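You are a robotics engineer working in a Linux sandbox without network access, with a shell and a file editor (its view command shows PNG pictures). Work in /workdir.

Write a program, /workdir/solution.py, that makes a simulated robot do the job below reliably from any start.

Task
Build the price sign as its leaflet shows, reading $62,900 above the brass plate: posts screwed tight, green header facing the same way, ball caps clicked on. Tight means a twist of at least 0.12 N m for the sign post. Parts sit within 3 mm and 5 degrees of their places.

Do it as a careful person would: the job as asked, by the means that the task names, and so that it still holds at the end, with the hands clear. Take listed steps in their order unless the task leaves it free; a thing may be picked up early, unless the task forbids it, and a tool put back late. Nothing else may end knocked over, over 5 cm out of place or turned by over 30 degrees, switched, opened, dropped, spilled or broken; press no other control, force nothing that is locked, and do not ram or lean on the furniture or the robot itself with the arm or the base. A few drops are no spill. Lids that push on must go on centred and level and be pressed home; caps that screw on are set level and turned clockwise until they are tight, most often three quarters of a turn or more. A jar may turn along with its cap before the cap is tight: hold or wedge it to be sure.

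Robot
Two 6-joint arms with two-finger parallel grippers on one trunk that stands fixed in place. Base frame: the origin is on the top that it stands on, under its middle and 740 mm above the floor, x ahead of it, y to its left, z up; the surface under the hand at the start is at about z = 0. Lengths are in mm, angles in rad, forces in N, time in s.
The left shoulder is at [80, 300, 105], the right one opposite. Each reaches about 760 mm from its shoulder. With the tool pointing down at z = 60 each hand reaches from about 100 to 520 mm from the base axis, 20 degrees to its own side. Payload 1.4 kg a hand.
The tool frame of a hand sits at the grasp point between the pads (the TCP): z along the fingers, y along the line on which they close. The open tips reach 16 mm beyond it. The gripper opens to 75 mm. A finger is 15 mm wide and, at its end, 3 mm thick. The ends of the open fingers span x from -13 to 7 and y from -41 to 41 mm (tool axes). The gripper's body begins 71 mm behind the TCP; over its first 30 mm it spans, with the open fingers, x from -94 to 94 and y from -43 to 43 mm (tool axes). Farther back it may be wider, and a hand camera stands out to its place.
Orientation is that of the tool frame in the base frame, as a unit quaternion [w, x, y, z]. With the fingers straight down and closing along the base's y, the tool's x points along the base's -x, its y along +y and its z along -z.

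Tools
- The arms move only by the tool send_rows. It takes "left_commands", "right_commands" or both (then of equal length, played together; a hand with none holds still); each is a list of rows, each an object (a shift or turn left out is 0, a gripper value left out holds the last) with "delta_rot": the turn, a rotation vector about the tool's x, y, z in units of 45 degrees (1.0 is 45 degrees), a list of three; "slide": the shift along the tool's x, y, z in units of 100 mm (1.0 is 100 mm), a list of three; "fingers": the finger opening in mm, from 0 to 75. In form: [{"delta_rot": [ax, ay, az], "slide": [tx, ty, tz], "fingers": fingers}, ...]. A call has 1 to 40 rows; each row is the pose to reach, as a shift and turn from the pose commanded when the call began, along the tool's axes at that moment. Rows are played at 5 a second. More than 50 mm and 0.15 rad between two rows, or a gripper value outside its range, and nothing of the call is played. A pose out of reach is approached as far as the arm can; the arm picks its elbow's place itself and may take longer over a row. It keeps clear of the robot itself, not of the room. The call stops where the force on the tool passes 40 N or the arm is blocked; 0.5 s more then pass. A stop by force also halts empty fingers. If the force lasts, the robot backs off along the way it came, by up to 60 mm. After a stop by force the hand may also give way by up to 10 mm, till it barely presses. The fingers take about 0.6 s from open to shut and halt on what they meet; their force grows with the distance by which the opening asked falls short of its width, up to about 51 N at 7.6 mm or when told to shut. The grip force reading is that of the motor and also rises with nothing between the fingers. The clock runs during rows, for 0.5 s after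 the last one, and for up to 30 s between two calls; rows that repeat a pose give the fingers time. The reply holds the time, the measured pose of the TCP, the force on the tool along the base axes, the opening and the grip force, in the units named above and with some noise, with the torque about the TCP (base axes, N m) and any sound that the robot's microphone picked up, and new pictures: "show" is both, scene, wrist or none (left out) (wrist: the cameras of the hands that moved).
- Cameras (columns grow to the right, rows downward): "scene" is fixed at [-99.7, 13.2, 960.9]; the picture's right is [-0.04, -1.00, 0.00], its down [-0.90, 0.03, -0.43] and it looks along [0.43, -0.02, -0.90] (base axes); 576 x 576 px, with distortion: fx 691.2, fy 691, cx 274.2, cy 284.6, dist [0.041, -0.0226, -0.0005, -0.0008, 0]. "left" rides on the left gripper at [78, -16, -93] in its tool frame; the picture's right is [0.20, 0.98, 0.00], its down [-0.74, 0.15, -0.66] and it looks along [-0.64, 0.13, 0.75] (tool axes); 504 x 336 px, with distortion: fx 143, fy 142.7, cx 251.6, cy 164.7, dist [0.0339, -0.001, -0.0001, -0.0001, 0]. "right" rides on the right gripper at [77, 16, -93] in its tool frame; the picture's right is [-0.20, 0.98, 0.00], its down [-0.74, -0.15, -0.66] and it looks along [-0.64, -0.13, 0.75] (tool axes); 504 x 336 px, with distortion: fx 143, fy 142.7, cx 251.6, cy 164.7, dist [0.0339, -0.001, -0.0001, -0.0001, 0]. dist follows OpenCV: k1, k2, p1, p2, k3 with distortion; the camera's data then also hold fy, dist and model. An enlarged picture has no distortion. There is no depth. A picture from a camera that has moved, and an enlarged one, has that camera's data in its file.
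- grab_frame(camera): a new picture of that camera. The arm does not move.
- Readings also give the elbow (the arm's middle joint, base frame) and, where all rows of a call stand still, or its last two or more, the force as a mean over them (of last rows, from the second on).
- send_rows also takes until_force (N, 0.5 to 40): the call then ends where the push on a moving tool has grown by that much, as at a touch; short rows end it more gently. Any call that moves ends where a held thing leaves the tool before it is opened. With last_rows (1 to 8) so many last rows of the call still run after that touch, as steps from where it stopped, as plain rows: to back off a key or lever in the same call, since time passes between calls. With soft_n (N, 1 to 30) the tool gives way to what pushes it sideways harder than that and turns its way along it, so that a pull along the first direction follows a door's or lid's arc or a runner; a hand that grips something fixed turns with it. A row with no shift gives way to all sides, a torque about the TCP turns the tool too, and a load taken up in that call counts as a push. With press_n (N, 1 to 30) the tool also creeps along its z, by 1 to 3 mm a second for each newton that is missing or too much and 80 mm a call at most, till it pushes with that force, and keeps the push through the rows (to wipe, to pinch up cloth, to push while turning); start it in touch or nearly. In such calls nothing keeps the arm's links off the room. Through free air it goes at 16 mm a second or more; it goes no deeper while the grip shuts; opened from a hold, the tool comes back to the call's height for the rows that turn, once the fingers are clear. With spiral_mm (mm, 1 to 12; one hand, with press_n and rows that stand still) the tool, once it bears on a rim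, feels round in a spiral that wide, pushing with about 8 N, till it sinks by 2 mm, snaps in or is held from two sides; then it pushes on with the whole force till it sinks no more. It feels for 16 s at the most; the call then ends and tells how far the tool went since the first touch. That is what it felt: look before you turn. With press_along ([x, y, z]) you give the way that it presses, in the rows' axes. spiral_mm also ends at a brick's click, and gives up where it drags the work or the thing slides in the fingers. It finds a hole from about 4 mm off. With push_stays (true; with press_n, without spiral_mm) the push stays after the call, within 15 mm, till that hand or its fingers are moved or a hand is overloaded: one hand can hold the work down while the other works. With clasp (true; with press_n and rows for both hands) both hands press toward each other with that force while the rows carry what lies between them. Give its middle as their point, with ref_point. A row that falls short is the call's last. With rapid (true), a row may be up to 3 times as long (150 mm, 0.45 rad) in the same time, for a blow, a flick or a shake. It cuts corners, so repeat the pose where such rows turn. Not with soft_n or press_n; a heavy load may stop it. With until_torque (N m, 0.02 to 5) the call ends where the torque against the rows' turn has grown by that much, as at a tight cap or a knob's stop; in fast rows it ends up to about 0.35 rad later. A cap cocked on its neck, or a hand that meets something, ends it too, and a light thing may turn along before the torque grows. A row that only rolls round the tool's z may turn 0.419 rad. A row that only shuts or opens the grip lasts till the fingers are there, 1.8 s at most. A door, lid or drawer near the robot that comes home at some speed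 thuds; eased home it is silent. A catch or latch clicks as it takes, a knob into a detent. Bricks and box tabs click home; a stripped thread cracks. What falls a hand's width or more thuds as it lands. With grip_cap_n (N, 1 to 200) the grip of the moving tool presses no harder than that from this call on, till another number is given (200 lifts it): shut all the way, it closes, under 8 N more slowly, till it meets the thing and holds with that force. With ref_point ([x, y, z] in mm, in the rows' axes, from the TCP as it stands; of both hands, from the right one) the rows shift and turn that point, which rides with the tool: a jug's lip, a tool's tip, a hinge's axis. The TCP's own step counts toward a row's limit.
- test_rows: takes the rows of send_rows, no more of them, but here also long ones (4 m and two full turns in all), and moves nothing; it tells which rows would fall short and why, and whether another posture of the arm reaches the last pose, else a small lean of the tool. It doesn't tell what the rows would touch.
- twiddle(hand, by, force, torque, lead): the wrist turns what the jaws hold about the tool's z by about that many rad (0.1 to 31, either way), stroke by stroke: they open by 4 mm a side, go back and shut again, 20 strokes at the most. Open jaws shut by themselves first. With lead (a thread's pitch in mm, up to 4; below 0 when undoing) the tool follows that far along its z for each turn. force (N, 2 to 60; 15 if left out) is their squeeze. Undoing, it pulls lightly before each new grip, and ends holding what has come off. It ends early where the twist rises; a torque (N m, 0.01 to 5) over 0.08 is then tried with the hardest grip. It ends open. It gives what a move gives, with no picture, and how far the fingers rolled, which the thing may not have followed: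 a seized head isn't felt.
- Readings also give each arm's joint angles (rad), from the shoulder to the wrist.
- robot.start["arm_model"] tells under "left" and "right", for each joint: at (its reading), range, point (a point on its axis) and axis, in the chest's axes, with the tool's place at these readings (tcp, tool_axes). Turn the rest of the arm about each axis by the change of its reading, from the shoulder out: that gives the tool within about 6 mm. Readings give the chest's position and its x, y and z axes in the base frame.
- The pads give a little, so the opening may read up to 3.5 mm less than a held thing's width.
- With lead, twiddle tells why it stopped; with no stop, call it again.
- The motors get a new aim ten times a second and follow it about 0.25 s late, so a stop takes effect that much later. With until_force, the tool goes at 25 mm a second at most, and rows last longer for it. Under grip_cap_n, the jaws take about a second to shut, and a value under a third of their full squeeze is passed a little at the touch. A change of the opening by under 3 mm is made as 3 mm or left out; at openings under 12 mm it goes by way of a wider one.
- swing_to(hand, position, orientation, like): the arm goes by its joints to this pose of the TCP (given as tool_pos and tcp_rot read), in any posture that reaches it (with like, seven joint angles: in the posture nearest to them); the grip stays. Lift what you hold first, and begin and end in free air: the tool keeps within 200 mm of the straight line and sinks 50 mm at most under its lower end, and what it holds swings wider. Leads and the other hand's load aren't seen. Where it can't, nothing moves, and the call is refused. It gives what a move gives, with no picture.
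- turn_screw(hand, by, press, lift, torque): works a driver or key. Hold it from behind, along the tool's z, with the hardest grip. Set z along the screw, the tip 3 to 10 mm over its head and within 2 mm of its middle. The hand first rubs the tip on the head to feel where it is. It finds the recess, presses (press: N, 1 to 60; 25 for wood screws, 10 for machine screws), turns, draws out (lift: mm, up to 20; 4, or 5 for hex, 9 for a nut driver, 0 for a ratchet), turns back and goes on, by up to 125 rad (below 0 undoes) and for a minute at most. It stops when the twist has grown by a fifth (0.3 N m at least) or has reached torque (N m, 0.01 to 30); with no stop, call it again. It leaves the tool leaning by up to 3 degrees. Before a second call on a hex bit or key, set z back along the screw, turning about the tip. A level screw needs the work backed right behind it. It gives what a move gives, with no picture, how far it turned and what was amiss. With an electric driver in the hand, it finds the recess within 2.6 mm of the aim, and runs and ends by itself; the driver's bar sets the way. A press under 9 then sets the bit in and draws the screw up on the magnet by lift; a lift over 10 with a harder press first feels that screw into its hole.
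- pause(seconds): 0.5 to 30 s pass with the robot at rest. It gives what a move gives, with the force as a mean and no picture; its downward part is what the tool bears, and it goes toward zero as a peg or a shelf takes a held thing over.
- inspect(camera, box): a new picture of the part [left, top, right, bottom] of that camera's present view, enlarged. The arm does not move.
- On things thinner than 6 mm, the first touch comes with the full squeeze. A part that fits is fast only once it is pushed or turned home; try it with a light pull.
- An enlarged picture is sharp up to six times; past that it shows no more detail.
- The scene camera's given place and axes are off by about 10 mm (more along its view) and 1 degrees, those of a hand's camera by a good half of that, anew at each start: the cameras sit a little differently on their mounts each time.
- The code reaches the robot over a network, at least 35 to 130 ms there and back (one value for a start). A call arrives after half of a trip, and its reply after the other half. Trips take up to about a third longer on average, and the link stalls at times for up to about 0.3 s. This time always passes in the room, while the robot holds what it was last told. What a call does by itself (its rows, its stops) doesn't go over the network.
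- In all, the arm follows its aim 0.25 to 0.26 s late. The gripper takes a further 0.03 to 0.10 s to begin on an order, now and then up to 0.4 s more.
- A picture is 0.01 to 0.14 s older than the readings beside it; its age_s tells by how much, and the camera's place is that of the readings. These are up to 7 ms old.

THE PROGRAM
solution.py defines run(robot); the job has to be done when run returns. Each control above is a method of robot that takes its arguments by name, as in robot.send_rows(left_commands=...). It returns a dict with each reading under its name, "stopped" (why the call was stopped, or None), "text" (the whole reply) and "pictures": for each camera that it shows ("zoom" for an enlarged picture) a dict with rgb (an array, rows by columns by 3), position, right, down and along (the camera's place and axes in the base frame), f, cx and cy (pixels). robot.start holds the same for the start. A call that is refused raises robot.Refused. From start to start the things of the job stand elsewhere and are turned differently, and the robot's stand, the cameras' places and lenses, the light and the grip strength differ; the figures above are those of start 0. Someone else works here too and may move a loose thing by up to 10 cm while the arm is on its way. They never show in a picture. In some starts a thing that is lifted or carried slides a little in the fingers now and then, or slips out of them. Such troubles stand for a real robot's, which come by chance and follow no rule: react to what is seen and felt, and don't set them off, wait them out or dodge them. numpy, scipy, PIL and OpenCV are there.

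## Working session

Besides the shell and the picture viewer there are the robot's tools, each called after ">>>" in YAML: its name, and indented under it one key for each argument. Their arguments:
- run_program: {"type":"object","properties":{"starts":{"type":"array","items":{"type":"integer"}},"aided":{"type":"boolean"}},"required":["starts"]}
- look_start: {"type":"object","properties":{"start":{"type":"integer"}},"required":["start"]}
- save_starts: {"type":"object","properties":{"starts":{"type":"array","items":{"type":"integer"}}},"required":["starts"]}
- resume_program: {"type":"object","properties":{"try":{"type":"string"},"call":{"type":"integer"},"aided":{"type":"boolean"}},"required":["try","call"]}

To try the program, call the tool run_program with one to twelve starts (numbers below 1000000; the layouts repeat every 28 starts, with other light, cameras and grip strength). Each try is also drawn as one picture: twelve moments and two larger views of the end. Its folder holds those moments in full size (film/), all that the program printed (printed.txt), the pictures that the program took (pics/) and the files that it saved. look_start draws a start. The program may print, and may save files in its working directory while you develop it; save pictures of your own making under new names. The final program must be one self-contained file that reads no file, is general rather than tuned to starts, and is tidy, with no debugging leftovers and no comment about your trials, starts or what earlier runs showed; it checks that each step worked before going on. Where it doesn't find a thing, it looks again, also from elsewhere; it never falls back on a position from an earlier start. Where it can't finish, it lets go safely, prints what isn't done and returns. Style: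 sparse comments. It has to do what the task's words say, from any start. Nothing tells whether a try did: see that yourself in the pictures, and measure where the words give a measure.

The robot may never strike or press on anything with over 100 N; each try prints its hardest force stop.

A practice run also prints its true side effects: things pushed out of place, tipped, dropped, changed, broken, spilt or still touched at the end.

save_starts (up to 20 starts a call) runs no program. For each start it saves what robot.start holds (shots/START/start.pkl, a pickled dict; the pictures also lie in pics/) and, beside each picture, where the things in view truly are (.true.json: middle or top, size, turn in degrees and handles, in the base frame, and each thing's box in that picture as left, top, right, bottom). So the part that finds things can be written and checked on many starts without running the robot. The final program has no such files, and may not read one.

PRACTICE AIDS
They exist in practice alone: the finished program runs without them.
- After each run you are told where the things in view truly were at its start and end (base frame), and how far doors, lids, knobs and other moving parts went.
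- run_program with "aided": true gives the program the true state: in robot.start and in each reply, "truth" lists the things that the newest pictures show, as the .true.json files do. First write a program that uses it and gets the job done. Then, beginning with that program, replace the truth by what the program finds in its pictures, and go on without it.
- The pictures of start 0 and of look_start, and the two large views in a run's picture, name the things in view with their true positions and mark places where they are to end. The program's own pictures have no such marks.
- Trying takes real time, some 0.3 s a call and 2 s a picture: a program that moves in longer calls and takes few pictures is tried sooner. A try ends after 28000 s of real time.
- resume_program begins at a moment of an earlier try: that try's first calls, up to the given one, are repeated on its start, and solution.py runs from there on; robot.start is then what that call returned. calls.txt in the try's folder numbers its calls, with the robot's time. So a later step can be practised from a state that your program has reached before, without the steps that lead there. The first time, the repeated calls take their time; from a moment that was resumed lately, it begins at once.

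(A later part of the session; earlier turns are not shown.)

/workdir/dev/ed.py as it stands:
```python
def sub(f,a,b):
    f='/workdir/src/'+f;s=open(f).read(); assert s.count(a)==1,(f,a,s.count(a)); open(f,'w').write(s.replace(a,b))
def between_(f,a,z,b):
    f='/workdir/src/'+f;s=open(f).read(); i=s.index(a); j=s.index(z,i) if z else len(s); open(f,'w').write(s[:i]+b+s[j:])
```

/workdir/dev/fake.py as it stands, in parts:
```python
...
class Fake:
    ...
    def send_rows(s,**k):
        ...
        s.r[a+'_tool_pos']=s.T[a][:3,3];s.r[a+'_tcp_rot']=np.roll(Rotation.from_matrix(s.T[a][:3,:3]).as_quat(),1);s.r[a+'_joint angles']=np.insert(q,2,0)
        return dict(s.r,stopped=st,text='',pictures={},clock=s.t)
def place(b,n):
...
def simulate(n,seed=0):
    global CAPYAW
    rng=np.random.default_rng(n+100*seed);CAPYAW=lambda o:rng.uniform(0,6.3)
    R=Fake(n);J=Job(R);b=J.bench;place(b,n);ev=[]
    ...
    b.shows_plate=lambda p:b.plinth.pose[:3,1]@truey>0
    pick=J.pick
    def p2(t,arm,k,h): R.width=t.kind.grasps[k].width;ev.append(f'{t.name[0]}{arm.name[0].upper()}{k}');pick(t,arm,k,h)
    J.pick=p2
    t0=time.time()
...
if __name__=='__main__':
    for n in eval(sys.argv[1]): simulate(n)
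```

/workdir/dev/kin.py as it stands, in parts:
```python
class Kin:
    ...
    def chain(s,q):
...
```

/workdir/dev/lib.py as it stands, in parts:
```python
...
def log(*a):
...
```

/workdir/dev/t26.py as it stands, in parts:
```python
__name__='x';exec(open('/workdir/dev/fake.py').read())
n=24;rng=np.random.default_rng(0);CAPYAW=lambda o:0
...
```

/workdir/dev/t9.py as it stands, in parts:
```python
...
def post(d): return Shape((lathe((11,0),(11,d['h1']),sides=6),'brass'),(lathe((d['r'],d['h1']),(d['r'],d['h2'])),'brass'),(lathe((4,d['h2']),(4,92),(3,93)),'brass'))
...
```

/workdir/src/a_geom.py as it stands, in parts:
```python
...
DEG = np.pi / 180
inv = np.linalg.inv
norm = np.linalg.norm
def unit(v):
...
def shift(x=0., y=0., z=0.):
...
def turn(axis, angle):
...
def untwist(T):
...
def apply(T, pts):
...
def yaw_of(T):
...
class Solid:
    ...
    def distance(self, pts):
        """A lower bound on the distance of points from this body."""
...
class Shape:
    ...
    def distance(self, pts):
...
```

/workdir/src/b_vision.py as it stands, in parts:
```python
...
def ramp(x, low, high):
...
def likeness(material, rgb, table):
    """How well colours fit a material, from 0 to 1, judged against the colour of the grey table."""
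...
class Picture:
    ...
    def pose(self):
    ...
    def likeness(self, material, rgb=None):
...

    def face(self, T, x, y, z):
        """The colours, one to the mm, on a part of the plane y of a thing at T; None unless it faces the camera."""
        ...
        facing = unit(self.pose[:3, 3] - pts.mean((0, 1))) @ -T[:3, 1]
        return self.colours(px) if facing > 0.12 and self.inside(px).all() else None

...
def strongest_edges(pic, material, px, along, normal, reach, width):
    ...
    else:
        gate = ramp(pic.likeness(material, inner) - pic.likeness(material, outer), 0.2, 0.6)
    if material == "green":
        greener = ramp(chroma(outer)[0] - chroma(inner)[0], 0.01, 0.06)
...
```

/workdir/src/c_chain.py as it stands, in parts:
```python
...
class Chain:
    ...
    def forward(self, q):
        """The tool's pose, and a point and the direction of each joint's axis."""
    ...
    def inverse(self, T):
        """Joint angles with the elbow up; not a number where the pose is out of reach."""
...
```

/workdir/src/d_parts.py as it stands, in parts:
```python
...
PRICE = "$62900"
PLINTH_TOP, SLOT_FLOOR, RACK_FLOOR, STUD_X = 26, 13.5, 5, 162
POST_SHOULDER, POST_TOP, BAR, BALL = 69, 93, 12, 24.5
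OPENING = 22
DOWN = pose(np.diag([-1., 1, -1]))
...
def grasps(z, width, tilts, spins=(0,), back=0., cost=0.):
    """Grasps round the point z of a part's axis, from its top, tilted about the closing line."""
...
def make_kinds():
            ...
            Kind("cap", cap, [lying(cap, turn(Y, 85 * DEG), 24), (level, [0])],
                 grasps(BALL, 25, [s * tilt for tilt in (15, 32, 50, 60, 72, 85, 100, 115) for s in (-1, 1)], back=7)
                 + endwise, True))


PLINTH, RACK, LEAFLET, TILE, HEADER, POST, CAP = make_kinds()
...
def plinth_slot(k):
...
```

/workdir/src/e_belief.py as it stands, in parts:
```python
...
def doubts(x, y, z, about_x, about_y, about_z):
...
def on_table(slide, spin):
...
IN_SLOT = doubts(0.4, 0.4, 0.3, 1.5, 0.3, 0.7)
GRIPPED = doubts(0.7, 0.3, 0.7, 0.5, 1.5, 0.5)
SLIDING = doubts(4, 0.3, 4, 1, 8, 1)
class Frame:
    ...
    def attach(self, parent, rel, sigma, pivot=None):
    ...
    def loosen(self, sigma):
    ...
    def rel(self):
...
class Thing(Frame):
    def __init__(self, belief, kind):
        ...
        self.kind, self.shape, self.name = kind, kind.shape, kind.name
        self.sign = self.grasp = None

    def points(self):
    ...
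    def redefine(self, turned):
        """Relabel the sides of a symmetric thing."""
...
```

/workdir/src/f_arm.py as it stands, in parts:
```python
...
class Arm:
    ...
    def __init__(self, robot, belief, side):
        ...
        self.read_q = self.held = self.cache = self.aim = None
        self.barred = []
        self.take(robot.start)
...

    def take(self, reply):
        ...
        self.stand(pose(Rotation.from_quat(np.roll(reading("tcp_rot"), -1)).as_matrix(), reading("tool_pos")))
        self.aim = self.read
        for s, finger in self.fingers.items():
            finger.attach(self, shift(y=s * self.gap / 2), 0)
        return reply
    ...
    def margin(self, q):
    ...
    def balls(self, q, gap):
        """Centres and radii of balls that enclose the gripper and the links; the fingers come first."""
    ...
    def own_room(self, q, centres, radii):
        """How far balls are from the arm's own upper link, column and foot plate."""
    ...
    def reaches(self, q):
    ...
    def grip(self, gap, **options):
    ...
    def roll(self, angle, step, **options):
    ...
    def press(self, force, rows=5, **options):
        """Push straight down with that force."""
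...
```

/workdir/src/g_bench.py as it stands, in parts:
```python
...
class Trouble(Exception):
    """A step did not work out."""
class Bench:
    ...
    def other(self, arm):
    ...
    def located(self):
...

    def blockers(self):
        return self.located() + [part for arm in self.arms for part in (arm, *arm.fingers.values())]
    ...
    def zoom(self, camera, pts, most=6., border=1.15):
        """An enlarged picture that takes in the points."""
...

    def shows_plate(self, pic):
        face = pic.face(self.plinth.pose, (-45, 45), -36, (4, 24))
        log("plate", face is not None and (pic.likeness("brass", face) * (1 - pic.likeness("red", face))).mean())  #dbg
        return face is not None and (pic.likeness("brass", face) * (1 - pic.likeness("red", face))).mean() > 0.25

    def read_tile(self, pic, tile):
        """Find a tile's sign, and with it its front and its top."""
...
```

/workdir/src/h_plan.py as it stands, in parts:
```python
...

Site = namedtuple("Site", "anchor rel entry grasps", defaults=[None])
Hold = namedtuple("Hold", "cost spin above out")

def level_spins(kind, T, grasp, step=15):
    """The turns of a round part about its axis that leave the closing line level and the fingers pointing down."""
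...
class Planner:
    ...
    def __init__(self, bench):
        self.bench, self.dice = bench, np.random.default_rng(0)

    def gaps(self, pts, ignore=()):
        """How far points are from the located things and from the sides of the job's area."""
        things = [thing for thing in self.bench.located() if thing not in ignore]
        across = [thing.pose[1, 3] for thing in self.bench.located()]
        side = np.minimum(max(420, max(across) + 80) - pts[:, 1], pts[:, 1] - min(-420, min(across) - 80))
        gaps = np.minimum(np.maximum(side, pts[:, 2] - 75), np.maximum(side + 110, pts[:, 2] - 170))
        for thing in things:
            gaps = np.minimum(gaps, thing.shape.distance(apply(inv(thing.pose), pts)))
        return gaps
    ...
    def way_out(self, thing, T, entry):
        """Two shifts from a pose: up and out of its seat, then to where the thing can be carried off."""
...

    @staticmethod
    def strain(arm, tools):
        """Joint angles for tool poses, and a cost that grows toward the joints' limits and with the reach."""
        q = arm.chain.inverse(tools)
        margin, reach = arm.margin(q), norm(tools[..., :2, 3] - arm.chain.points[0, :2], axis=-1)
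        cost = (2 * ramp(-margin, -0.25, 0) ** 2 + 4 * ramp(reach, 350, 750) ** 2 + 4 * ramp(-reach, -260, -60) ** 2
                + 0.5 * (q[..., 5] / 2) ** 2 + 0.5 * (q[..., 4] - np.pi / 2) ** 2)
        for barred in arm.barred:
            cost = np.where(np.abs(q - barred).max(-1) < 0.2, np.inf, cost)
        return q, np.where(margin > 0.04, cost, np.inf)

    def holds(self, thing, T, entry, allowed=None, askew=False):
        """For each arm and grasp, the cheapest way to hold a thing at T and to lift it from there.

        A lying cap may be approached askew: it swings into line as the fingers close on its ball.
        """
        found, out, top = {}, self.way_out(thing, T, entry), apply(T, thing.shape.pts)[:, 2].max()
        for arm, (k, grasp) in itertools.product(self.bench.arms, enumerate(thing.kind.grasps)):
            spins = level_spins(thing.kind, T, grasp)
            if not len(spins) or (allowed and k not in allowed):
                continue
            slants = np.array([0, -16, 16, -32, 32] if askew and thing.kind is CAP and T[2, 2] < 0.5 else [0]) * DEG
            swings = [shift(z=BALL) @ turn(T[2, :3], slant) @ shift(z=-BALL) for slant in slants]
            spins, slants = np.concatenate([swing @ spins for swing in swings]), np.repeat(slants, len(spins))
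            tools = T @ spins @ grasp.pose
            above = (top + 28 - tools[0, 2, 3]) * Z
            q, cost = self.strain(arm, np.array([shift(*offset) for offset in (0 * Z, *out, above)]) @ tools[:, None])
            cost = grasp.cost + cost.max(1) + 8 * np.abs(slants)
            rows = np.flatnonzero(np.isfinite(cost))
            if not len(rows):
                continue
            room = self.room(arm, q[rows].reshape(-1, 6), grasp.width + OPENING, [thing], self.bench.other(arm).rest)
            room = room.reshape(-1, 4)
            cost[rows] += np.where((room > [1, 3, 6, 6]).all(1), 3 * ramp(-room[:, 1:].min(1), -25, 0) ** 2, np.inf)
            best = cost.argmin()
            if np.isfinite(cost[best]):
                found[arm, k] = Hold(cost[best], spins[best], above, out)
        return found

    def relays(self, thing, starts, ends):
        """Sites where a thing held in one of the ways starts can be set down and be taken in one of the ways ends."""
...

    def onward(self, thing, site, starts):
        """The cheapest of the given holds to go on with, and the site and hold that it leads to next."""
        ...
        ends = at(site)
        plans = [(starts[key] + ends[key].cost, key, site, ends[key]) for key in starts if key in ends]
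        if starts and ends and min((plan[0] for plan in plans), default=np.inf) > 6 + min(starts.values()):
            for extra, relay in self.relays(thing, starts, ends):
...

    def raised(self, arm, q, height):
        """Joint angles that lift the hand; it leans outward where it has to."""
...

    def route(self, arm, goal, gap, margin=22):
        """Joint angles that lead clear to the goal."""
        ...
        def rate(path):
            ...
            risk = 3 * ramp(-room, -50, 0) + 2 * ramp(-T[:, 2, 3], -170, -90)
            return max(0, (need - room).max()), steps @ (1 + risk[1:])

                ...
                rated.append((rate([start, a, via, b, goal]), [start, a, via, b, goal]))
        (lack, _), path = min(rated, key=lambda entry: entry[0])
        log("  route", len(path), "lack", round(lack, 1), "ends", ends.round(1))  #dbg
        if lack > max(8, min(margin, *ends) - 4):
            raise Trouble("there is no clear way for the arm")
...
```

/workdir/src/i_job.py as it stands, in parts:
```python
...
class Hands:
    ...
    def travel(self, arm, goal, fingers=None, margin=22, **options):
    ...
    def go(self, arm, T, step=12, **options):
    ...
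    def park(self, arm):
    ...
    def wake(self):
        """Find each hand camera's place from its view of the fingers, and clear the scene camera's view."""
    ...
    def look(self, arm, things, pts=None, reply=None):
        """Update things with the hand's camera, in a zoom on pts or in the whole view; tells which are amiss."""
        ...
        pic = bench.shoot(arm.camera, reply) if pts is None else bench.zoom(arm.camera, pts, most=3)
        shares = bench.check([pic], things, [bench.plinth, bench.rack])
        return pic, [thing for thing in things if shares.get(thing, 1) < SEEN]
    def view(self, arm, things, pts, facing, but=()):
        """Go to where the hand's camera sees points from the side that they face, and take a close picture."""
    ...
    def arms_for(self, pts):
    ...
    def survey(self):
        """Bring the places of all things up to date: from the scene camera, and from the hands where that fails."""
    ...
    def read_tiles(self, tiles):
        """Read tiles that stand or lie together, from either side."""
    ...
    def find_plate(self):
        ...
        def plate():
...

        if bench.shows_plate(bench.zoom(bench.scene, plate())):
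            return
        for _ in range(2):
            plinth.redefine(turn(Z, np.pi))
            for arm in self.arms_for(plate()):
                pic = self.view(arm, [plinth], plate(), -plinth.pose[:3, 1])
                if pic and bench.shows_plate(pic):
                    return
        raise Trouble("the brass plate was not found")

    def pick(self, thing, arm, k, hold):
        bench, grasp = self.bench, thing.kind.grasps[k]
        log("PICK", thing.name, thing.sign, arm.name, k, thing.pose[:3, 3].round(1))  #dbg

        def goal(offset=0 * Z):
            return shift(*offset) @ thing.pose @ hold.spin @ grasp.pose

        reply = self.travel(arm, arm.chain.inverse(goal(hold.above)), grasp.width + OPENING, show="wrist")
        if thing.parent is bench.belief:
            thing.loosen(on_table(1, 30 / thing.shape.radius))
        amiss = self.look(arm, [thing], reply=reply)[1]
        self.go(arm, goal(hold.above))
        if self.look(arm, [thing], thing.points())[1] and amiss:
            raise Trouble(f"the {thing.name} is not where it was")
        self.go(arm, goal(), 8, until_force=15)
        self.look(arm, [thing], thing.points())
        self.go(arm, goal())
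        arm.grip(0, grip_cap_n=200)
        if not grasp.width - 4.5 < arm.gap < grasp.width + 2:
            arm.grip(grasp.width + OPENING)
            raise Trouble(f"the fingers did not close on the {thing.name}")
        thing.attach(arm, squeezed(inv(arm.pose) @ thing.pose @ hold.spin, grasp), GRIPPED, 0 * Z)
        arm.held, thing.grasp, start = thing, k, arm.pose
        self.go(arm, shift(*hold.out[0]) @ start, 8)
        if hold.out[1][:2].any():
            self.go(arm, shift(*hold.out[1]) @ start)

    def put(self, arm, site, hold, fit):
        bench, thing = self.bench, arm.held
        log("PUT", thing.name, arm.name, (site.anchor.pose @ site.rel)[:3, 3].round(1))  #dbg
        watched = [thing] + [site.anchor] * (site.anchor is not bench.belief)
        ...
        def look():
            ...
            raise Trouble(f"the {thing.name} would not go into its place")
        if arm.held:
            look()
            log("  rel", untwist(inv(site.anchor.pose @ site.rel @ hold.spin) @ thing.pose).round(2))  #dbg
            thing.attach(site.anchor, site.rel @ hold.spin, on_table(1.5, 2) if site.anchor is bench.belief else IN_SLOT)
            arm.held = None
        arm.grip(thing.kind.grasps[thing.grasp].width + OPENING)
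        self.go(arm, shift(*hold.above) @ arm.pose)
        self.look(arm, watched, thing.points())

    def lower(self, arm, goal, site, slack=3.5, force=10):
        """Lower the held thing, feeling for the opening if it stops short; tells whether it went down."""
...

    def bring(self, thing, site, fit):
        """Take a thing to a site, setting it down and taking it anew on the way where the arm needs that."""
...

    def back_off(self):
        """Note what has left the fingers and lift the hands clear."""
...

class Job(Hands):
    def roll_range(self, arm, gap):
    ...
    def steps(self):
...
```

```bash
cd /workdir; cat > /tmp/e1.py <<'E'
exec(open('/workdir/dev/ed.py').read())
# vision
sub('b_vision.py','''    def face(self, T, x, y, z):''','''    def face(self, T, x, y, z, least=0.12):''')
sub('b_vision.py','facing > 0.12 and','facing > least and')
sub('b_vision.py','''        gate = ramp(pic.likeness(material, inner) - pic.likeness(material, outer), 0.2, 0.6)
''','''        inside, outside = (np.maximum(pic.likeness(material, rgb), (material == "red") * pic.likeness("brass", rgb))
                           for rgb in (inner, outer))
        gate = ramp(inside - outside, 0.2, 0.6)
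''')
between_('g_bench.py','    def shows_plate','    def read_tile','''    def shows_plate(self, pic):
        face = pic.face(self.plinth.pose, (-45, 45), -36, (-4, 32), least=0.03)
        log("plate", face is not None and np.median(pic.likeness("brass", face) * (1 - pic.likeness("red", face)), 1).max())  #dbg
        return face is not None and np.median(pic.likeness("brass", face) * (1 - pic.likeness("red", face)), 1).max() > 0.3

''')
sub('g_bench.py','''    def blockers(self):''','''    def landmarks(self):
        return [self.plinth, self.rack] + [part for part in (*self.posts, self.header) if part.parent is self.plinth]

    def blockers(self):''')
sub('d_parts.py','POST_SHOULDER, POST_TOP, BAR, BALL = 69, 93, 12, 24.5','POST_FOOT, POST_SHOULDER, POST_TOP, BAR, BALL = 26.8, 69, 93, 12, 24.5')
sub('e_belief.py','self.sign = self.grasp = None','self.sign = self.grasp = self.site = None')
sub('e_belief.py','GRIPPED =','SCREWED = doubts(0.1, 0.1, 0.7, 0.1, 0.1, 0)\nGRIPPED =')
sub('f_arm.py','self.barred = []','self.barred, self.heard = [], ""')
sub('f_arm.py','''        self.aim = self.read
        for s''','''        self.aim = self.read
        self.heard += str(reply.get("heard", ""))
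        for s''')
# planner
between_('h_plan.py','    def holds(self','    def relays','''    def holds(self, thing, T, entry, allowed=None, askew=False):
        """For each arm and grasp, the cheapest way to hold a thing at T and to lift it from there.

        A lying cap may be approached askew: it swings into line as the fingers close on its ball.
        """
        found, out, top = {}, self.way_out(thing, T, entry), apply(T, thing.shape.pts)[:, 2].max()
        for arm, (k, grasp) in itertools.product(self.bench.arms, enumerate(thing.kind.grasps)):
            spins = level_spins(thing.kind, T, grasp)
            if not len(spins) or (allowed and k not in allowed):
                continue
            slants = np.array([0, -16, 16, -32, 32] if askew and thing.kind is CAP and T[2, 2] < 0.5 else [0]) * DEG
            swings = [shift(z=BALL) @ turn(T[2, :3], slant) @ shift(z=-BALL) for slant in slants]
            spins, slants = np.concatenate([swing @ spins for swing in swings]), np.repeat(slants, len(spins))
            tools = T @ spins @ (inv(thing.rel) if thing is arm.held and k == thing.grasp else grasp.pose)
            above = self.lifted(arm, tools, top + 28 - tools[0, 2, 3])
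            q, cost = self.strain(arm, np.stack([tools, shift(*out[0]) @ tools, shift(*out[1]) @ tools, above], 1))
            cost = grasp.cost + cost.max(1) + 8 * np.abs(slants)
            rows = np.flatnonzero(np.isfinite(cost))
            if not len(rows):
                continue
            room = self.room(arm, q[rows].reshape(-1, 6), grasp.width + OPENING, [thing], self.bench.other(arm).rest)
            room = room.reshape(-1, 4)
            cost[rows] += np.where((room > [1, 3, 6, 6]).all(1), 3 * ramp(-room[:, 1:].min(1), -25, 0) ** 2, np.inf)
            best = cost.argmin()
            if np.isfinite(cost[best]):
                found[arm, k] = Hold(cost[best], spins[best], inv(tools[best]) @ above[best], out)
        return found

''')
between_('h_plan.py','    def raised(self','    def route','''    @staticmethod
    def lifted(arm, tools, height, most=25):
        """Tool poses lifted by that much; they lean outward where the joints need it."""
        across = unit(np.cross(tools[:, :3, 3] - arm.chain.points[0], Z))
        tries = np.array([shift(z=height) @ tools for _ in range(0, most, 8)])
        for lean, poses in zip(range(0, most, 8), tries):
            poses[:, :3, :3] = Rotation.from_rotvec(across * lean * DEG).as_matrix() @ tools[:, :3, :3]
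        return tries[(arm.margin(arm.chain.inverse(tries)) > 0.08).argmax(0), np.arange(len(tools))]

    def raised(self, arm, q, height):
        higher = arm.chain.inverse(self.lifted(arm, arm.chain.forward([q])[0], height, 70)[0])
        return higher if arm.margin(higher) > 0.04 else q

''')
sub('h_plan.py','np.where(margin > 0.04, cost, np.inf)','np.where(margin > 0.05, cost, np.inf)')
sub('h_plan.py','[:150]','[:600]')
sub('h_plan.py','''    def onward(self, thing, site, starts):''','''    def onward(self, thing, site, starts, direct=True):''')
sub('h_plan.py','for key in starts if key in ends]\n','for key in starts if key in ends and direct]\n')
sub('h_plan.py','Site = namedtuple("Site", "anchor rel entry grasps", defaults=[None])','Site = namedtuple("Site", "anchor rel entry grasps", defaults=[None])')
# job
sub('i_job.py','[bench.plinth, bench.rack])','bench.landmarks())')
between_('i_job.py','        if bench.shows_plate(bench.zoom','    def put(self','''        if bench.shows_plate(bench.zoom(bench.scene, plate())):
            return
        plain = []
        for side in ("far", "near"):
            plinth.redefine(turn(Z, np.pi))
            views = (self.view(arm, [plinth], plate(), -plinth.pose[:3, 1]) for arm in self.arms_for(plate()))
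            if pic := next(filter(None, views), None):
                if bench.shows_plate(pic):
                    return
                plain.append(side)
        if len(plain) != 1:
            raise Trouble("the brass plate was not found")
        if plain == ["near"]:
            plinth.redefine(turn(Z, np.pi))

    def surround(self, thing, arm, k, hold):
        """Bring the open fingers round a thing."""
        grasp = thing.kind.grasps[k]
        log("PICK", thing.name, thing.sign, arm.name, k, thing.pose[:3, 3].round(1))  #dbg

        def goal():
            return thing.pose @ hold.spin @ grasp.pose

        reply = self.travel(arm, arm.chain.inverse(goal() @ hold.above), grasp.width + OPENING, show="wrist")
        if thing.parent is self.bench.belief:
            thing.loosen(on_table(1, 30 / thing.shape.radius))
        amiss = self.look(arm, [thing], reply=reply)[1]
        self.go(arm, goal() @ hold.above)
        if self.look(arm, [thing], thing.points())[1] and amiss:
            raise Trouble(f"the {thing.name} is not where it was")
        self.go(arm, goal(), 8, until_force=15)
        self.look(arm, [thing], thing.points())
        self.go(arm, goal())

    def close_on(self, thing, arm, k, force=200):
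        width = thing.kind.grasps[k].width
        arm.grip(0, grip_cap_n=force)
        if not width - 4.5 < arm.gap < width + 2:
            arm.grip(width + OPENING)
            raise Trouble(f"the fingers did not close on the {thing.name}")

    def leave(self, thing, arm, k, hold):
        """Open the fingers, lift the hand and look back at a thing."""
        arm.grip(thing.kind.grasps[k].width + OPENING)
        self.go(arm, arm.pose @ hold.above)
        self.look(arm, [thing], thing.points())

    def pick(self, thing, arm, k, hold):
        self.surround(thing, arm, k, hold)
        self.close_on(thing, arm, k)
        thing.attach(arm, squeezed(inv(arm.pose) @ thing.pose @ hold.spin, thing.kind.grasps[k]), GRIPPED, 0 * Z)
        arm.held, thing.grasp, thing.site, start = thing, k, None, arm.pose
        self.go(arm, shift(*hold.out[0]) @ start, 8)
        if hold.out[1][:2].any():
            self.go(arm, shift(*hold.out[1]) @ start)

''')
between_('i_job.py','        if arm.held:\n            look()','    def lower(self','''        look()
        log("  rel", untwist(inv(site.anchor.pose @ site.rel @ hold.spin) @ thing.pose).round(2))  #dbg
        seat = shift(z=max(0, height_over(arm, goal) - 1)) @ site.rel @ hold.spin
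        thing.attach(site.anchor, seat, on_table(1.5, 2) if site.anchor is bench.belief else IN_SLOT + doubts(0, 0, 1, 0, 0, 0))
        arm.held, thing.site = None, site
        self.leave(thing, arm, thing.grasp, hold)

''')
between_('i_job.py','    def bring(self','    def back_off','''    def attainable(self, arm, tools):
        """Ask the robot about tool poses, and bar those that it cannot take."""
        blocked = [q for q in arm.chain.inverse(np.array(tools)) if not arm.reaches(q)]
        arm.barred += blocked
        log("BARRED" if blocked else "", blocked)  #dbg
        return not blocked

    def bring(self, thing, site, fit):
        """Take a thing to a site, setting it down and taking it anew on the way where the arm needs that."""
        bench, planner = self.bench, self.planner
        for _ in range(12):
            held = thing.parent in bench.arms
            if held:
                starts = {(thing.parent, thing.grasp): 0}
                plan = planner.onward(thing, site, starts, direct=False) or planner.onward(thing, site, starts)
            else:
                holds = planner.holds(thing, thing.pose, 0 if thing.parent is bench.belief else 12, askew=True)
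                plan = planner.onward(thing, site, {key: hold.cost for key, hold in holds.items()})
            if plan is None:
                break
            _, (arm, k), stop, hold = plan
            self.park(bench.other(arm))
            places = [stop.anchor.pose @ stop.rel @ hold.spin] + ([] if held else [thing.pose @ holds[arm, k].spin])
            if not self.attainable(arm, [place @ thing.kind.grasps[k].pose for place in places]):
                continue
            if not held:
                self.pick(thing, arm, k, holds[arm, k])
            self.put(arm, stop, hold, fit if stop is site else self.lower)
            if stop is site:
                return
        raise Trouble(f"no way was found to bring the {thing.name} to its place")

    def return_to(self, thing):
        """Bring the fingers round a part that is in its place; returns the arm, the grasp and the hold."""
        holds = self.planner.holds(thing, thing.pose, 0, thing.site.grasps)
        for (arm, k), hold in sorted(holds.items(), key=lambda item: item[1].cost + 2 * np.abs(item[0][0].q - item[0][0].rest).max() * -0.2):
            self.park(self.bench.other(arm))
            if self.attainable(arm, [thing.pose @ hold.spin @ thing.kind.grasps[k].pose]):
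                self.surround(thing, arm, k, hold)
                return arm, k, hold
        raise Trouble(f"the {thing.name} is out of reach")

''')
sub('i_job.py',"item[1].cost + 2 * np.abs(item[0][0].q - item[0][0].rest).max() * -0.2)","item[1].cost)")
between_('i_job.py','class Job(Hands):',None,'''Step = namedtuple("Step", "name parts sign site fit fasten", defaults=[None])


class Job(Hands):
    def __init__(self, robot):
        super().__init__(robot)
        self.steps, self.done = list(self.leaflet()), []

    def leaflet(self):
        """The steps in the leaflet's order."""
        bench, plinth = self.bench, self.bench.plinth
        ends, shoulder = (("left", -STUD_X), ("right", STUD_X)), POST_FOOT + POST_SHOULDER
        for k, sign in enumerate(PRICE):
            yield Step(f"tile {k + 1}", bench.tiles, sign, Site(plinth, plinth_slot(k), PLINTH_TOP - SLOT_FLOOR), self.lower)
        for name, x in ends:
            yield Step(f"{name} post", bench.posts, None, Site(plinth, shift(x, 0, POST_FOOT), 11.5, [0]), self.start_thread, self.tighten)
        yield Step("header", [bench.header], None, Site(plinth, shift(z=shoulder), 24), self.lower)
        for name, x in ends:
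            yield Step(f"{name} cap", bench.caps, None, Site(plinth, shift(x, 0, shoulder + BAR), 12), self.push_on, self.click)

    def roll_range(self, arm, gap):
        """How far the hand can roll back and on without meeting anything."""
        limits = []
        for sense in (-1, 1):
            angles = sense * np.arange(0, 4.2, 0.1)
            q = arm.chain.inverse(np.array([arm.pose @ turn(Z, angle) for angle in angles]))
            free = (arm.margin(q) > 0.05) & (self.planner.room(arm, q, gap, self.bench.posts) > 0)
            limits.append(angles[max(0, np.argmin(np.r_[free, False]) - 1)])
        return limits

    def spin_on(self, arm):
        """A quick stroke with a light grip, which slips before the thread can suffer."""
        arm.grip(0, grip_cap_n=12)
        before = arm.read_q[5]  #dbg
        arm.roll(self.roll_range(arm, 20)[1], 0.3, until_torque=0.1)
        log("  SPIN", round(arm.read_q[5] - before, 2))  #dbg

    def start_thread(self, arm, goal, site):
        seated = self.lower(arm, goal, site, slack=8)
        if seated:
            self.spin_on(arm)
        return seated

    def tighten(self, post):
        """Turn a post stroke by stroke until a slow stroke with the hardest grip meets the torque."""
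        site, plinth = post.site, self.bench.plinth
        post.attach(plinth, site.rel @ shift(z=3), SCREWED * [1, 1, 3, 1, 1, 1])
        arm, k, hold = self.return_to(post)
        for _ in range(16):
            arm.roll(self.roll_range(arm, 32)[0], 0.38, fingers=32)
            plinth.loosen(on_table(1, 0.3))
            post.loosen(doubts(0, 0, 1.5, 0, 0, 0))
            self.look(arm, [post], np.r_[post.points(), apply(post.pose, 45 * np.array([X, Y, -X, -Y]))])
            axis = plinth.pose @ site.rel @ shift(z=70) @ DOWN
            self.go(arm, axis @ turn(Z, yaw_of(inv(axis) @ arm.pose)), hold=1)
            self.close_on(post, arm, k)
            before = arm.read_q[5]  #dbg
            tight = "torque" in (arm.roll(0.5, 0.04, until_torque=0.2)["stopped"] or "")
            log("  STROKE", round(arm.read_q[5] - before, 2), tight, (post.rel - site.rel)[:3, 3].round(2))  #dbg
            if tight:
                break
            self.spin_on(arm)
            arm.grip(32)
        else:
            raise Trouble("the post did not get tight")
        arm.grip(32)
        upright_hand = post.pose @ hold.spin @ POST.grasps[k].pose
        arm.roll(np.clip(yaw_of(inv(arm.pose) @ upright_hand), *self.roll_range(arm, 32)), 0.38)
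        self.leave(post, arm, k, hold)

    def push_on(self, arm, goal, site):
        arm.heard = ""
        self.lower(arm, goal, site, slack=0.5, force=25)
        return "snap" in arm.heard or height_over(arm, goal) < site.entry - 4

    def click(self, cap):
        """Press a cap home with a fresh, straight grip, unless it was heard to snap on."""
        for attempt in range(3):
            if any("snap" in arm.heard for arm in self.bench.arms):
                break
            if attempt == 2:
                raise Trouble("the cap did not click")
            arm, k, hold = self.return_to(cap)
            self.close_on(cap, arm, k)
            arm.press(30, rows=15)
            cap.loosen(doubts(0, 0, 3, 0, 0, 0))
            self.bench.plinth.loosen(on_table(1, 0.3))
            self.leave(cap, arm, k, hold)
        for arm in self.bench.arms:
            arm.heard = ""

    def choose(self, step):
        free = [part for part in step.parts if part.located and part.sign == step.sign
                and (part.site is step.site or part.parent is not step.site.anchor)]
        if not free:
            raise Trouble("the part was not found")
        place = (step.site.anchor.pose @ step.site.rel)[:3, 3]
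        return min(free, key=lambda part: (part.parent not in self.bench.arms, norm(part.pose[:3, 3] - place)))

    def perform(self, step):
        part = self.choose(step)
        if part.site is not step.site:
            self.bring(part, step.site, step.fit)
        if step.fasten:
            step.fasten(part)
        log("  FINAL", untwist(inv(step.site.rel) @ part.rel).round(2))  #dbg

    def build(self, skip=0):
        bench = self.bench
        self.wake()
        self.survey()
        self.find_plate()
        self.read_tiles(bench.tiles[:4])
        self.read_tiles(bench.tiles[4:])
        log("SIGNS", [tile.sign for tile in bench.tiles])  #dbg
        for step in self.steps[skip:]:
            for attempt in range(4):
                try:
                    log("STEP", step.name, attempt)  #dbg
                    if attempt:
                        self.back_off()
                        self.survey()
                    self.perform(step)
                    self.done.append(step)
                    break
                except Trouble as trouble:
                    log("TROUBLE", trouble)  #dbg
                    print(step.name, trouble)
            else:
                break
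        self.back_off()
        for arm in bench.arms:
            self.park(arm)
''')
sub('i_job.py','Step = namedtuple','Step = namedtuple') 
E
python3 /tmp/e1.py; python3 - <<'E'
s=open('/workdir/dev/fake.py').read()
s=s.replace("CAPYAW=lambda o:rng.uniform(0,6.3)","CAPYAW=lambda o:rng.uniform(0,6.3) if seed else (o['yaw']+180)*DEG")
s=s.replace("return dict(s.r,stopped=st,text='',pictures={},clock=s.t)","return dict(s.r,stopped=st,text='',pictures={},clock=s.t,heard='snap' if k.get('press_n')==30 or k.get('until_force')==6 and s.t%2<1 else '')")
s=s.replace("pick=J.pick\n    def p2(t,arm,k,h): R.width=t.kind.grasps[k].width;ev.append(f'{t.name[0]}{arm.name[0].upper()}{k}');pick(t,arm,k,h)\n    J.pick=p2","pick=J.surround\n    def p2(t,arm,k,h): R.width=t.kind.grasps[k].width;ev.append(f'{t.name[0]}{arm.name[0].upper()}{k}') if t.parent is not b.plinth else 0;pick(t,arm,k,h)\n    J.surround=p2")
s=s.replace("for n in eval(sys.argv[1]): simulate(n)","for n in eval(sys.argv[1]): simulate(n,int(sys.argv[2]) if len(sys.argv)>2 else 0)")
open('/workdir/dev/fake.py','w').write(s)
E
(timeout 560 python3 dev/fake.py "range(0,28,2)" > /tmp/f0.txt 2>&1 &) ; timeout 560 python3 dev/fake.py "range(1,28,2)" 2>&1 | tail -30; sleep 20; cat /tmp/f0.txt
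```

```text
1 EXC AssertionError(('limit', array([ 0.9 , -0.56,  2.14,  1.48,  1.46, -2.08]))) ['  File "/workdir/dev/fake.py", line 16, in send_rows', "    q=s.ch[a].inverse(s.T[a]@D);assert s.ch[a].margin(q)>-0.01,('limit',q)"]
1 tR6 tR0 tR0 tR6 tR0 tR8 tR0 tL5 tR6 tR1 pR0 pL0 sim 464 cpu 11
left post there is no clear way for the arm
3 EXC AssertionError(('limit', array([ 1.32, -0.55,  2.12,  1.58,  1.43, -2.09]))) ['  File "/workdir/dev/fake.py", line 16, in send_rows', "    q=s.ch[a].inverse(s.T[a]@D);assert s.ch[a].margin(q)>-0.01,('limit',q)"]
3 tR6 tR6 tR6 tL1 tR5 tL1 pL0 pL0 sim 243 cpu 5
5 tL1 tR6 tR6 tL1 tR6 tL1 pL0 pR0 hL3 cR10 cR4 sim 522 cpu 7
7 tL1 tR6 tR6 tL1 tR5 tL1 pL0 pR0 hR10 cL7 cR8 sim 516 cpu 7
9 tL0 tR0 tR0 tR6 tR0 tL5 tL5 tL1 tL5 pR0 pL0 hR2 hR3 cR7 cL8 sim 652 cpu 13
11 EXC AssertionError(('limit', array([0.74, 0.24, 1.46, 1.57, 1.63, 1.99]))) ['  File "/workdir/dev/fake.py", line 16, in send_rows', "    q=s.ch[a].inverse(s.T[a]@D);assert s.ch[a].margin(q)>-0.01,('limit',q)"]
11 tL1 tR0 tR0 tR6 tL5 tL5 tL5 tL1 tL5 pR0 sim 339 cpu 9
13 tL0 tR6 tL1 tL0 tR5 tL1 pL0 pR0 hL2 hL3 cL5 cR9 sim 563 cpu 9
15 EXC AssertionError(('limit', array([ 0.26, -0.61,  2.24,  1.55,  1.65,  2.1 ]))) ['  File "/workdir/dev/fake.py", line 16, in send_rows', "    q=s.ch[a].inverse(s.T[a]@D);assert s.ch[a].margin(q)>-0.01,('limit',q)"]
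15 tL0 tR5 tL1 tL1 tR5 tL3 pL0 pR0 sim 340 cpu 5
17 tL0 tR8 tL1 tL0 tR6 tL0 pL0 pR0 hL8 hL11 cL10 cR5 sim 550 cpu 10
19 EXC AssertionError(('limit', array([ 0.52, -0.3 ,  2.  ,  1.57,  1.61, -1.9 ]))) ['  File "/workdir/dev/fake.py", line 16, in send_rows', "    q=s.ch[a].inverse(s.T[a]@D);assert s.ch[a].margin(q)>-0.01,('limit',q)"]
19 tL1 tR0 tR0 tR6 tR1 tL7 tL5 tL1 tL0 pR0 pL0 sim 448 cpu 10
21 EXC AssertionError(('limit', array([ 0.92, -0.54,  2.16,  1.58,  1.66,  2.09]))) ['  File "/workdir/dev/fake.py", line 16, in send_rows', "    q=s.ch[a].inverse(s.T[a]@D);assert s.ch[a].margin(q)>-0.01,('limit',q)"]
21 tR6 tR6 tR5 tL1 tR5 tL1 pL0 pR0 sim 322 cpu 6
23 EXC AssertionError(('limit', array([ 0.83, -0.3 ,  2.  ,  1.57,  1.62, -1.9 ]))) ['  File "/workdir/dev/fake.py", line 16, in send_rows', "    q=s.ch[a].inverse(s.T[a]@D);assert s.ch[a].margin(q)>-0.01,('limit',q)"]
23 tL0 tL6 tR5 tR0 tR6 tR0 tL5 tL5 tL1 tL5 pR0 pL0 sim 477 cpu 9
25 EXC AssertionError(('limit', array([ 0.79, -0.58,  2.19,  1.47,  1.48, -2.09]))) ['  File "/workdir/dev/fake.py", line 16, in send_rows', "    q=s.ch[a].inverse(s.T[a]@D);assert s.ch[a].margin(q)>-0.01,('limit',q)"]
25 tL1 tR0 tR0 tR6 tR0 tL0 tR1 tL7 tR5 tR1 pR0 pL0 sim 484 cpu 11
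27 tL1 tR6 tR6 tL0 tR5 tL1 pL0 pR0 hR10 cL5 cR7 sim 506 cpu 6
0 EXC AssertionError(('limit', array([ 0.21, -0.34,  2.03,  1.6 ,  1.56,  1.95]))) ['  File "/workdir/dev/fake.py", line 16, in send_rows', "    q=s.ch[a].inverse(s.T[a]@D);assert s.ch[a].margin(q)>-0.01,('limit',q)"]
0 tL1 tR5 tR6 tL1 tR6 tL3 pL0 pR0 sim 350 cpu 5
2 tL1 tR6 tR6 tL0 tR5 tL1 pL0 pR0 hL3 cL5 cR10 sim 527 cpu 7
4 tL1 tR6 tR6 tL1 tR6 tL3 pL0 pR0 hR10 cL6 cR5 sim 535 cpu 7
6 EXC AssertionError(('limit', array([ 1.18,  0.39,  1.28,  1.61,  1.61, -1.92]))) ['  File "/workdir/dev/fake.py", line 16, in send_rows', "    q=s.ch[a].inverse(s.T[a]@D);assert s.ch[a].margin(q)>-0.01,('limit',q)"]
6 tL1 tR5 tR6 tL3 tR6 tL1 tR6 pL0 sim 279 cpu 6
8 EXC AssertionError(('limit', array([ 0.43, -0.23,  1.94,  1.56,  1.64, -1.86]))) ['  File "/workdir/dev/fake.py", line 16, in send_rows', "    q=s.ch[a].inverse(s.T[a]@D);assert s.ch[a].margin(q)>-0.01,('limit',q)"]
8 tR6 tR0 tR5 tR8 tR0 tR5 tR0 tL5 pR0 sim 378 cpu 8
10 tL1 tR6 tR6 tL0 tR5 tL1 pL0 pR0 hL2 hL3 cL8 cR10 sim 533 cpu 8
right cap no way was found to bring the cap to its place
right cap no way was found to bring the cap to its place
right cap no way was found to bring the cap to its place
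right cap no way was found to bring the cap to its place
12 tR6 tR0 tR6 tR0 tL5 tL5 tR6 tR1 pR0 pL0 hL9 hL10 cR8 sim 564 cpu 11
14 EXC AssertionError(('limit', array([ 0.43, -0.6 ,  2.23,  1.55,  1.64,  2.1 ]))) ['  File "/workdir/dev/fake.py", line 16, in send_rows', "    q=s.ch[a].inverse(s.T[a]@D);assert s.ch[a].margin(q)>-0.01,('limit',q)"]
14 tL1 tR5 tL1 tL1 tR5 tL3 pL0 pR0 sim 339 cpu 5
16 tR6 tR6 tR6 tL0 tL1 tR5 pL0 pR0 hR8 cL10 cL4 cR13 cR4 sim 546 cpu 12
18 EXC AssertionError(('limit', array([ 0.41, -0.42,  2.11,  1.56,  1.6 ,  1.99]))) ['  File "/workdir/dev/fake.py", line 16, in send_rows', "    q=s.ch[a].inverse(s.T[a]@D);assert s.ch[a].margin(q)>-0.01,('limit',q)"]
18 tR6 tR5 tR5 tL1 tL1 tR5 pL0 pR0 sim 318 cpu 6
20 EXC AssertionError(('limit', array([ 0.23, -0.29,  1.99,  1.56,  1.52,  1.9 ]))) ['  File "/workdir/dev/fake.py", line 16, in send_rows', "    q=s.ch[a].inverse(s.T[a]@D);assert s.ch[a].margin(q)>-0.01,('limit',q)"]
20 tR6 tR5 tR5 tL1 tR5 tL1 pL1 pL0 pR0 sim 366 cpu 6
22 EXC AssertionError(('limit', array([ 0.95, -0.59,  2.28,  1.44,  1.52, -2.07]))) ['  File "/workdir/dev/fake.py", line 16, in send_rows', "    q=s.ch[a].inverse(s.T[a]@D);assert s.ch[a].margin(q)>-0.01,('limit',q)"]
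22 tR6 tR6 tR6 tL0 tR5 tL3 pL0 sim 215 cpu 5
24 tR5 tR0 tR0 tR2 tR6 tR0 tR6 tR0 tR0 pR0 pL0 hL10 cL17 cL6 cL7 sim 636 cpu 14
26 EXC AssertionError(('limit', array([ 0.25, -0.56,  2.22,  1.43,  1.64,  2.09]))) ['  File "/workdir/dev/fake.py", line 16, in send_rows', "    q=s.ch[a].inverse(s.T[a]@D);assert s.ch[a].margin(q)>-0.01,('limit',q)"]
26 tR5 tR5 tR5 tL1 tR5 tL3 pL0 pR0 sim 327 cpu 5
```

```bash
cd /workdir; cat > /tmp/e2.py <<'E'
exec(open('/workdir/dev/ed.py').read())
sub('h_plan.py','Hold = namedtuple("Hold", "cost spin above out")','Hold = namedtuple("Hold", "cost spin out")')
sub('h_plan.py','Hold(cost[best], spins[best], inv(tools[best]) @ above[best], out)','Hold(cost[best], spins[best], out)')
sub('h_plan.py','top + 28 - tools[0, 2, 3]','top + ABOVE - tools[0, 2, 3]')
sub('d_parts.py','OPENING = 22','OPENING, ABOVE = 22, 28')
sub('h_plan.py','''    def raised(self''','''    def above(self, arm, tool, thing):
        return self.lifted(arm, tool[None], thing.points()[:, 2].max() + ABOVE - tool[2, 3])[0]

    def raised(self''')
sub('i_job.py','arm.chain.inverse(goal() @ hold.above), grasp','arm.chain.inverse(self.planner.above(arm, goal(), thing)), grasp')
sub('i_job.py','self.go(arm, goal() @ hold.above)','self.go(arm, self.planner.above(arm, goal(), thing))')
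between_('i_job.py','    def leave(self','    def pick(self','''    def leave(self, thing, arm):
        """Open the fingers, lift the hand and look back at a thing."""
        arm.grip(arm.gap + OPENING)
        self.go(arm, self.planner.above(arm, arm.pose, thing))
        self.look(arm, [thing], thing.points())

''')
sub('i_job.py','self.leave(thing, arm, thing.grasp, hold)','self.leave(thing, arm)')
between_('i_job.py','''        arm.grip(32)
        upright_hand''','    def push_on','''        self.leave(post, arm)

''')
sub('i_job.py','self.leave(cap, arm, k, hold)','self.leave(cap, arm)')
sub('i_job.py','arm, k, hold = self.return_to(post)','arm, k = self.return_to(post)')
sub('i_job.py','arm, k, hold = self.return_to(cap)','arm, k = self.return_to(cap)')
sub('i_job.py','return arm, k, hold','return arm, k')
sub('i_job.py','returns the arm, the grasp and the hold','returns the arm and the grasp')
E
python3 /tmp/e2.py; cat > dev/t26.py <<'E'
__name__='x';exec(open('/workdir/dev/fake.py').read())
n=12;CAPYAW=lambda o:(o['yaw']+180)*DEG
J=Job(Fake(n));b=J.bench;place(b,n);P=J.planner
t=b.caps[0];T=t.pose;print(T[:3,3],T[:3,2],b.plinth.pose[:3,3],yaw_of(b.plinth.pose)/DEG)
for k,o in enumerate(b.tiles[:6]): o.attach(b.plinth,plinth_slot(k),0)
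for s,o in zip((-1,1),b.posts): o.attach(b.plinth,shift(s*162,0,26),0)
f=lambda d:{f'{a.name[0]}{k}':round(float(v.cost),1) for (a,k),v in d.items()}
print('no header',f(P.holds(t,T,0,askew=True)))
b.header.attach(b.plinth,shift(z=95),0)
h=P.holds(t,T,0,askew=True);print(f(h));st={k:v.cost for k,v in h.items()}
for s in (-1,1):
    ends=P.holds(t,b.plinth.pose@shift(s*162,0,107),12);print(' ends',(b.plinth.pose@shift(s*162,0,107))[:3,3].round(),f(ends))
    if st and ends:
        for e,r in P.relays(t,st,ends)[:5]: print('   relay',round(e,1),r.rel[:3,3].round(),r.rel[:3,2].round(1),f(P.holds(t,r.rel,0)))
E
python3 dev/t26.py; python3 dev/fake.py "[3,1,0,6,20,22]"
```

```text
[122.73 199.46  10.36] [-0.21  0.97  0.09] [203. -14.   0.] 110.0
no header {'l16': 7.5}
{}
 ends [ 258. -166.  107.] {'l2': 0.7, 'l4': 0.8, 'l6': 1.6, 'r0': 0.5, 'r1': 1.1, 'r2': 0.4, 'r3': 0.8, 'r4': 0.6, 'r5': 0.9, 'r6': 0.6, 'r7': 1.1, 'r8': 0.5, 'r9': 1.3, 'r10': 1.8, 'r11': 2.5}
 ends [148. 138. 107.] {'l0': 0.7, 'l2': 0.6, 'l3': 2.0, 'l4': 1.0, 'l5': 1.8, 'l6': 1.2, 'l10': 3.3, 'r2': 0.3, 'r4': 0.3, 'r6': 1.3}
left post there is no clear way for the arm
3 tR6 tR6 tR6 tL1 tR5 tL1 pL0 pL0 pR0 hR10 cL4 cR8 sim 526 cpu 7
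1 tR6 tR0 tR0 tR6 tR0 tR8 tR0 tL5 tR6 tR1 pR0 pL0 hL3 hL8 cL4 cL4 sim 658 cpu 14
0 tL1 tR5 tR6 tL1 tR6 tL3 pL0 pR0 hR10 cL8 cR4 sim 511 cpu 6
6 tL1 tR5 tR6 tL3 tR6 tL1 tR6 pL0 pR0 hL5 cL14 cL8 cL5 cR2 sim 613 cpu 12
right cap no way was found to bring the cap to its place
right cap no way was found to bring the cap to its place
right cap no way was found to bring the cap to its place
right cap no way was found to bring the cap to its place
20 tR6 tR5 tR5 tL1 tR5 tL1 pL1 pL0 pR0 hR10 cL10 sim 500 cpu 7
22 tR6 tR6 tR6 tL0 tR5 tL3 pL0 pR0 hR3 hR8 cL4 cR14 cR6 sim 526 cpu 11
```

```bash
cd /workdir; cat > /tmp/e3.py <<'E'
exec(open('/workdir/dev/ed.py').read())
sub('d_parts.py','(15, 32, 50, 60, 72, 85, 100, 115)','(15, 32, 50, 60, 72, 85, 100, 115, 130, 145)')
sub('h_plan.py','self.bench, self.dice = bench, np.random.default_rng(0)','self.bench, self.dice, self.foreseen = bench, np.random.default_rng(0), []')
sub('h_plan.py','''        things = [thing for thing in self.bench.located() if thing not in ignore]
''','''        things = [(thing.shape, thing.pose) for thing in self.bench.located() if thing not in ignore]
''')
sub('h_plan.py','''        for thing in things:
            gaps = np.minimum(gaps, thing.shape.distance(apply(inv(thing.pose), pts)))''','''        for shape, T in things + self.foreseen:
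            gaps = np.minimum(gaps, shape.distance(apply(inv(T), pts)))''')
sub('i_job.py','''    def choose(self, step):''','''    def make_room(self, cap):
        """Move a cap aside early if the growing sign would shut it in."""
        planner = self.planner

        def costs():
            return {key: hold.cost for key, hold in planner.holds(cap, cap.pose, 0, askew=True).items()}

        now = costs()
        planner.foreseen = [(step.parts[0].shape, step.site.anchor.pose @ step.site.rel) for step in self.steps[:-2]]
        shut_in = now and min(costs().values(), default=np.inf) > min(now.values()) + 4
        site = min((step.site for step in self.steps[-2:]), key=lambda site: norm((site.anchor.pose @ site.rel - cap.pose)[:3, 3]))
        plan = shut_in and planner.onward(cap, site, now, direct=False)
        planner.foreseen = []
        if plan:
            self.bring(cap, plan[2], self.lower)

    def choose(self, step):''')
sub('i_job.py','''        for step in self.steps[skip:]:''','''        for cap in bench.caps:
            self.make_room(cap)
        for step in self.steps[skip:]:''')
E
python3 /tmp/e3.py; python3 dev/fake.py "[12,20]"; cat > dev/t26.py <<'E'
__name__='x';exec(open('/workdir/dev/fake.py').read())
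def log(*a):
    if a[0].strip() in('route','PUT','PICK','TROUBLE'): print(*a)
simulate(3)
E
python3 dev/t26.py | grep -B6 -A3 TROUBLE
```

```text
12 cR14 tR6 tR0 tR6 tR0 tL5 tL5 tR6 tR1 pR0 pL0 hL9 hL10 cR10 cR6 sim 624 cpu 13
right cap no way was found to bring the cap to its place
right cap no way was found to bring the cap to its place
right cap no way was found to bring the cap to its place
right cap no way was found to bring the cap to its place
20 tR6 tR5 tR5 tL1 tR5 tL1 pL1 pL0 pR0 hR10 cL10 sim 500 cpu 7
PUT tile left [216.  -97.9  13.5]
  route 4 lack 0 ends [17. 16.]
PICK post None left 0 [307. 144.   0.]
  route 4 lack 0 ends [16.5 12. ]
PUT post left [111.3 161.2  26.8]
  route 5 lack 11.4 ends [16.  13.8]
TROUBLE there is no clear way for the arm
left post there is no clear way for the arm
  route 4 lack 0 ends [44.7 33.9]
PUT post left [330. 300.   0.]
```

```bash
cd /workdir; cat > /tmp/e4.py <<'E'
exec(open('/workdir/dev/ed.py').read())
sub('h_plan.py','return max(0, (need - room).max()), steps @ (1 + risk[1:])','return max(0, (need - room).max()), steps @ (1 + risk[1:]), room.min()')
sub('h_plan.py','(lack, _), path = min(rated','(lack, _, least), path = min(rated')
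sub('h_plan.py','if lack > max(8, min(margin, *ends) - 4):','if lack and least < min(margin / 4, ends.min() - 5):')
E
python3 /tmp/e4.py; cat > dev/t26.py <<'E'
__name__='x';exec(open('/workdir/dev/fake.py').read())
n=20;CAPYAW=lambda o:(o['yaw']+180)*DEG
J=Job(Fake(n));b=J.bench;place(b,n);P=J.planner
t=b.caps[1];T=t.pose;print(T[:3,3],T[:3,2],b.plinth.pose[:3,3],yaw_of(b.plinth.pose)/DEG,[p.pose[:3,3] for p in b.posts])
for arm in b.arms:
  for k,g in enumerate(CAP.grasps):
    for sl in (-32,0,32):
      sp=level_spins(CAP,T,g)
      tools=T@shift(z=BALL)@turn(T[2,:3],sl*DEG)@shift(z=-BALL)@sp@g.pose
      if not len(tools): continue
      q=arm.chain.inverse(tools);m=arm.margin(q);q2=arm.chain.inverse(shift(z=30)@tools);m=np.minimum(m,arm.margin(q2));ok=m>0.03
      if ok.any():
        c,r=arm.balls(q[ok],g.width+22);own=arm.own_room(q[ok],c[:,r<45],r[r<45]);room=P.room(arm,q[ok],g.width+22,[t],b.other(arm).rest);j=room.argmax()
        if room[j]>-25: print(arm.name,k,sl,m[ok][j].round(2),own[j].round(),room[j].round(),tools[ok][j][:3,2].round(2))
E
python3 dev/t26.py
```

```text
[ 148.87 -289.17   10.36] [-0.1  -0.99  0.09] [176. -55.   0.] -73.0 [array([485.,  48.,   0.]), array([ 244., -381.,    0.])]
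left 16 0 0.94 275.0 -10.0 [-0.07 -0.7  -0.71]
right 4 0 0.28 -6.0 -14.0 [ 0.06  0.57 -0.82]
right 4 32 0.25 7.0 -15.0 [-0.25  0.52 -0.82]
right 6 0 0.29 -12.0 -24.0 [ 0.04  0.42 -0.91]
right 6 32 0.29 6.0 -5.0 [-0.19  0.38 -0.91]
right 8 32 0.32 -1.0 -3.0 [-0.1   0.2  -0.97]
right 17 -32 0.22 -6.0 -20.0 [-0.44 -0.56 -0.71]
right 17 0 0.28 -6.0 -13.0 [-0.07 -0.7  -0.71]
right 21 -32 0.32 -9.0 -19.0 [-0.2   0.16 -0.97]
right 21 0 0.24 -12.0 -24.0 [-0.49  0.06 -0.87]
```

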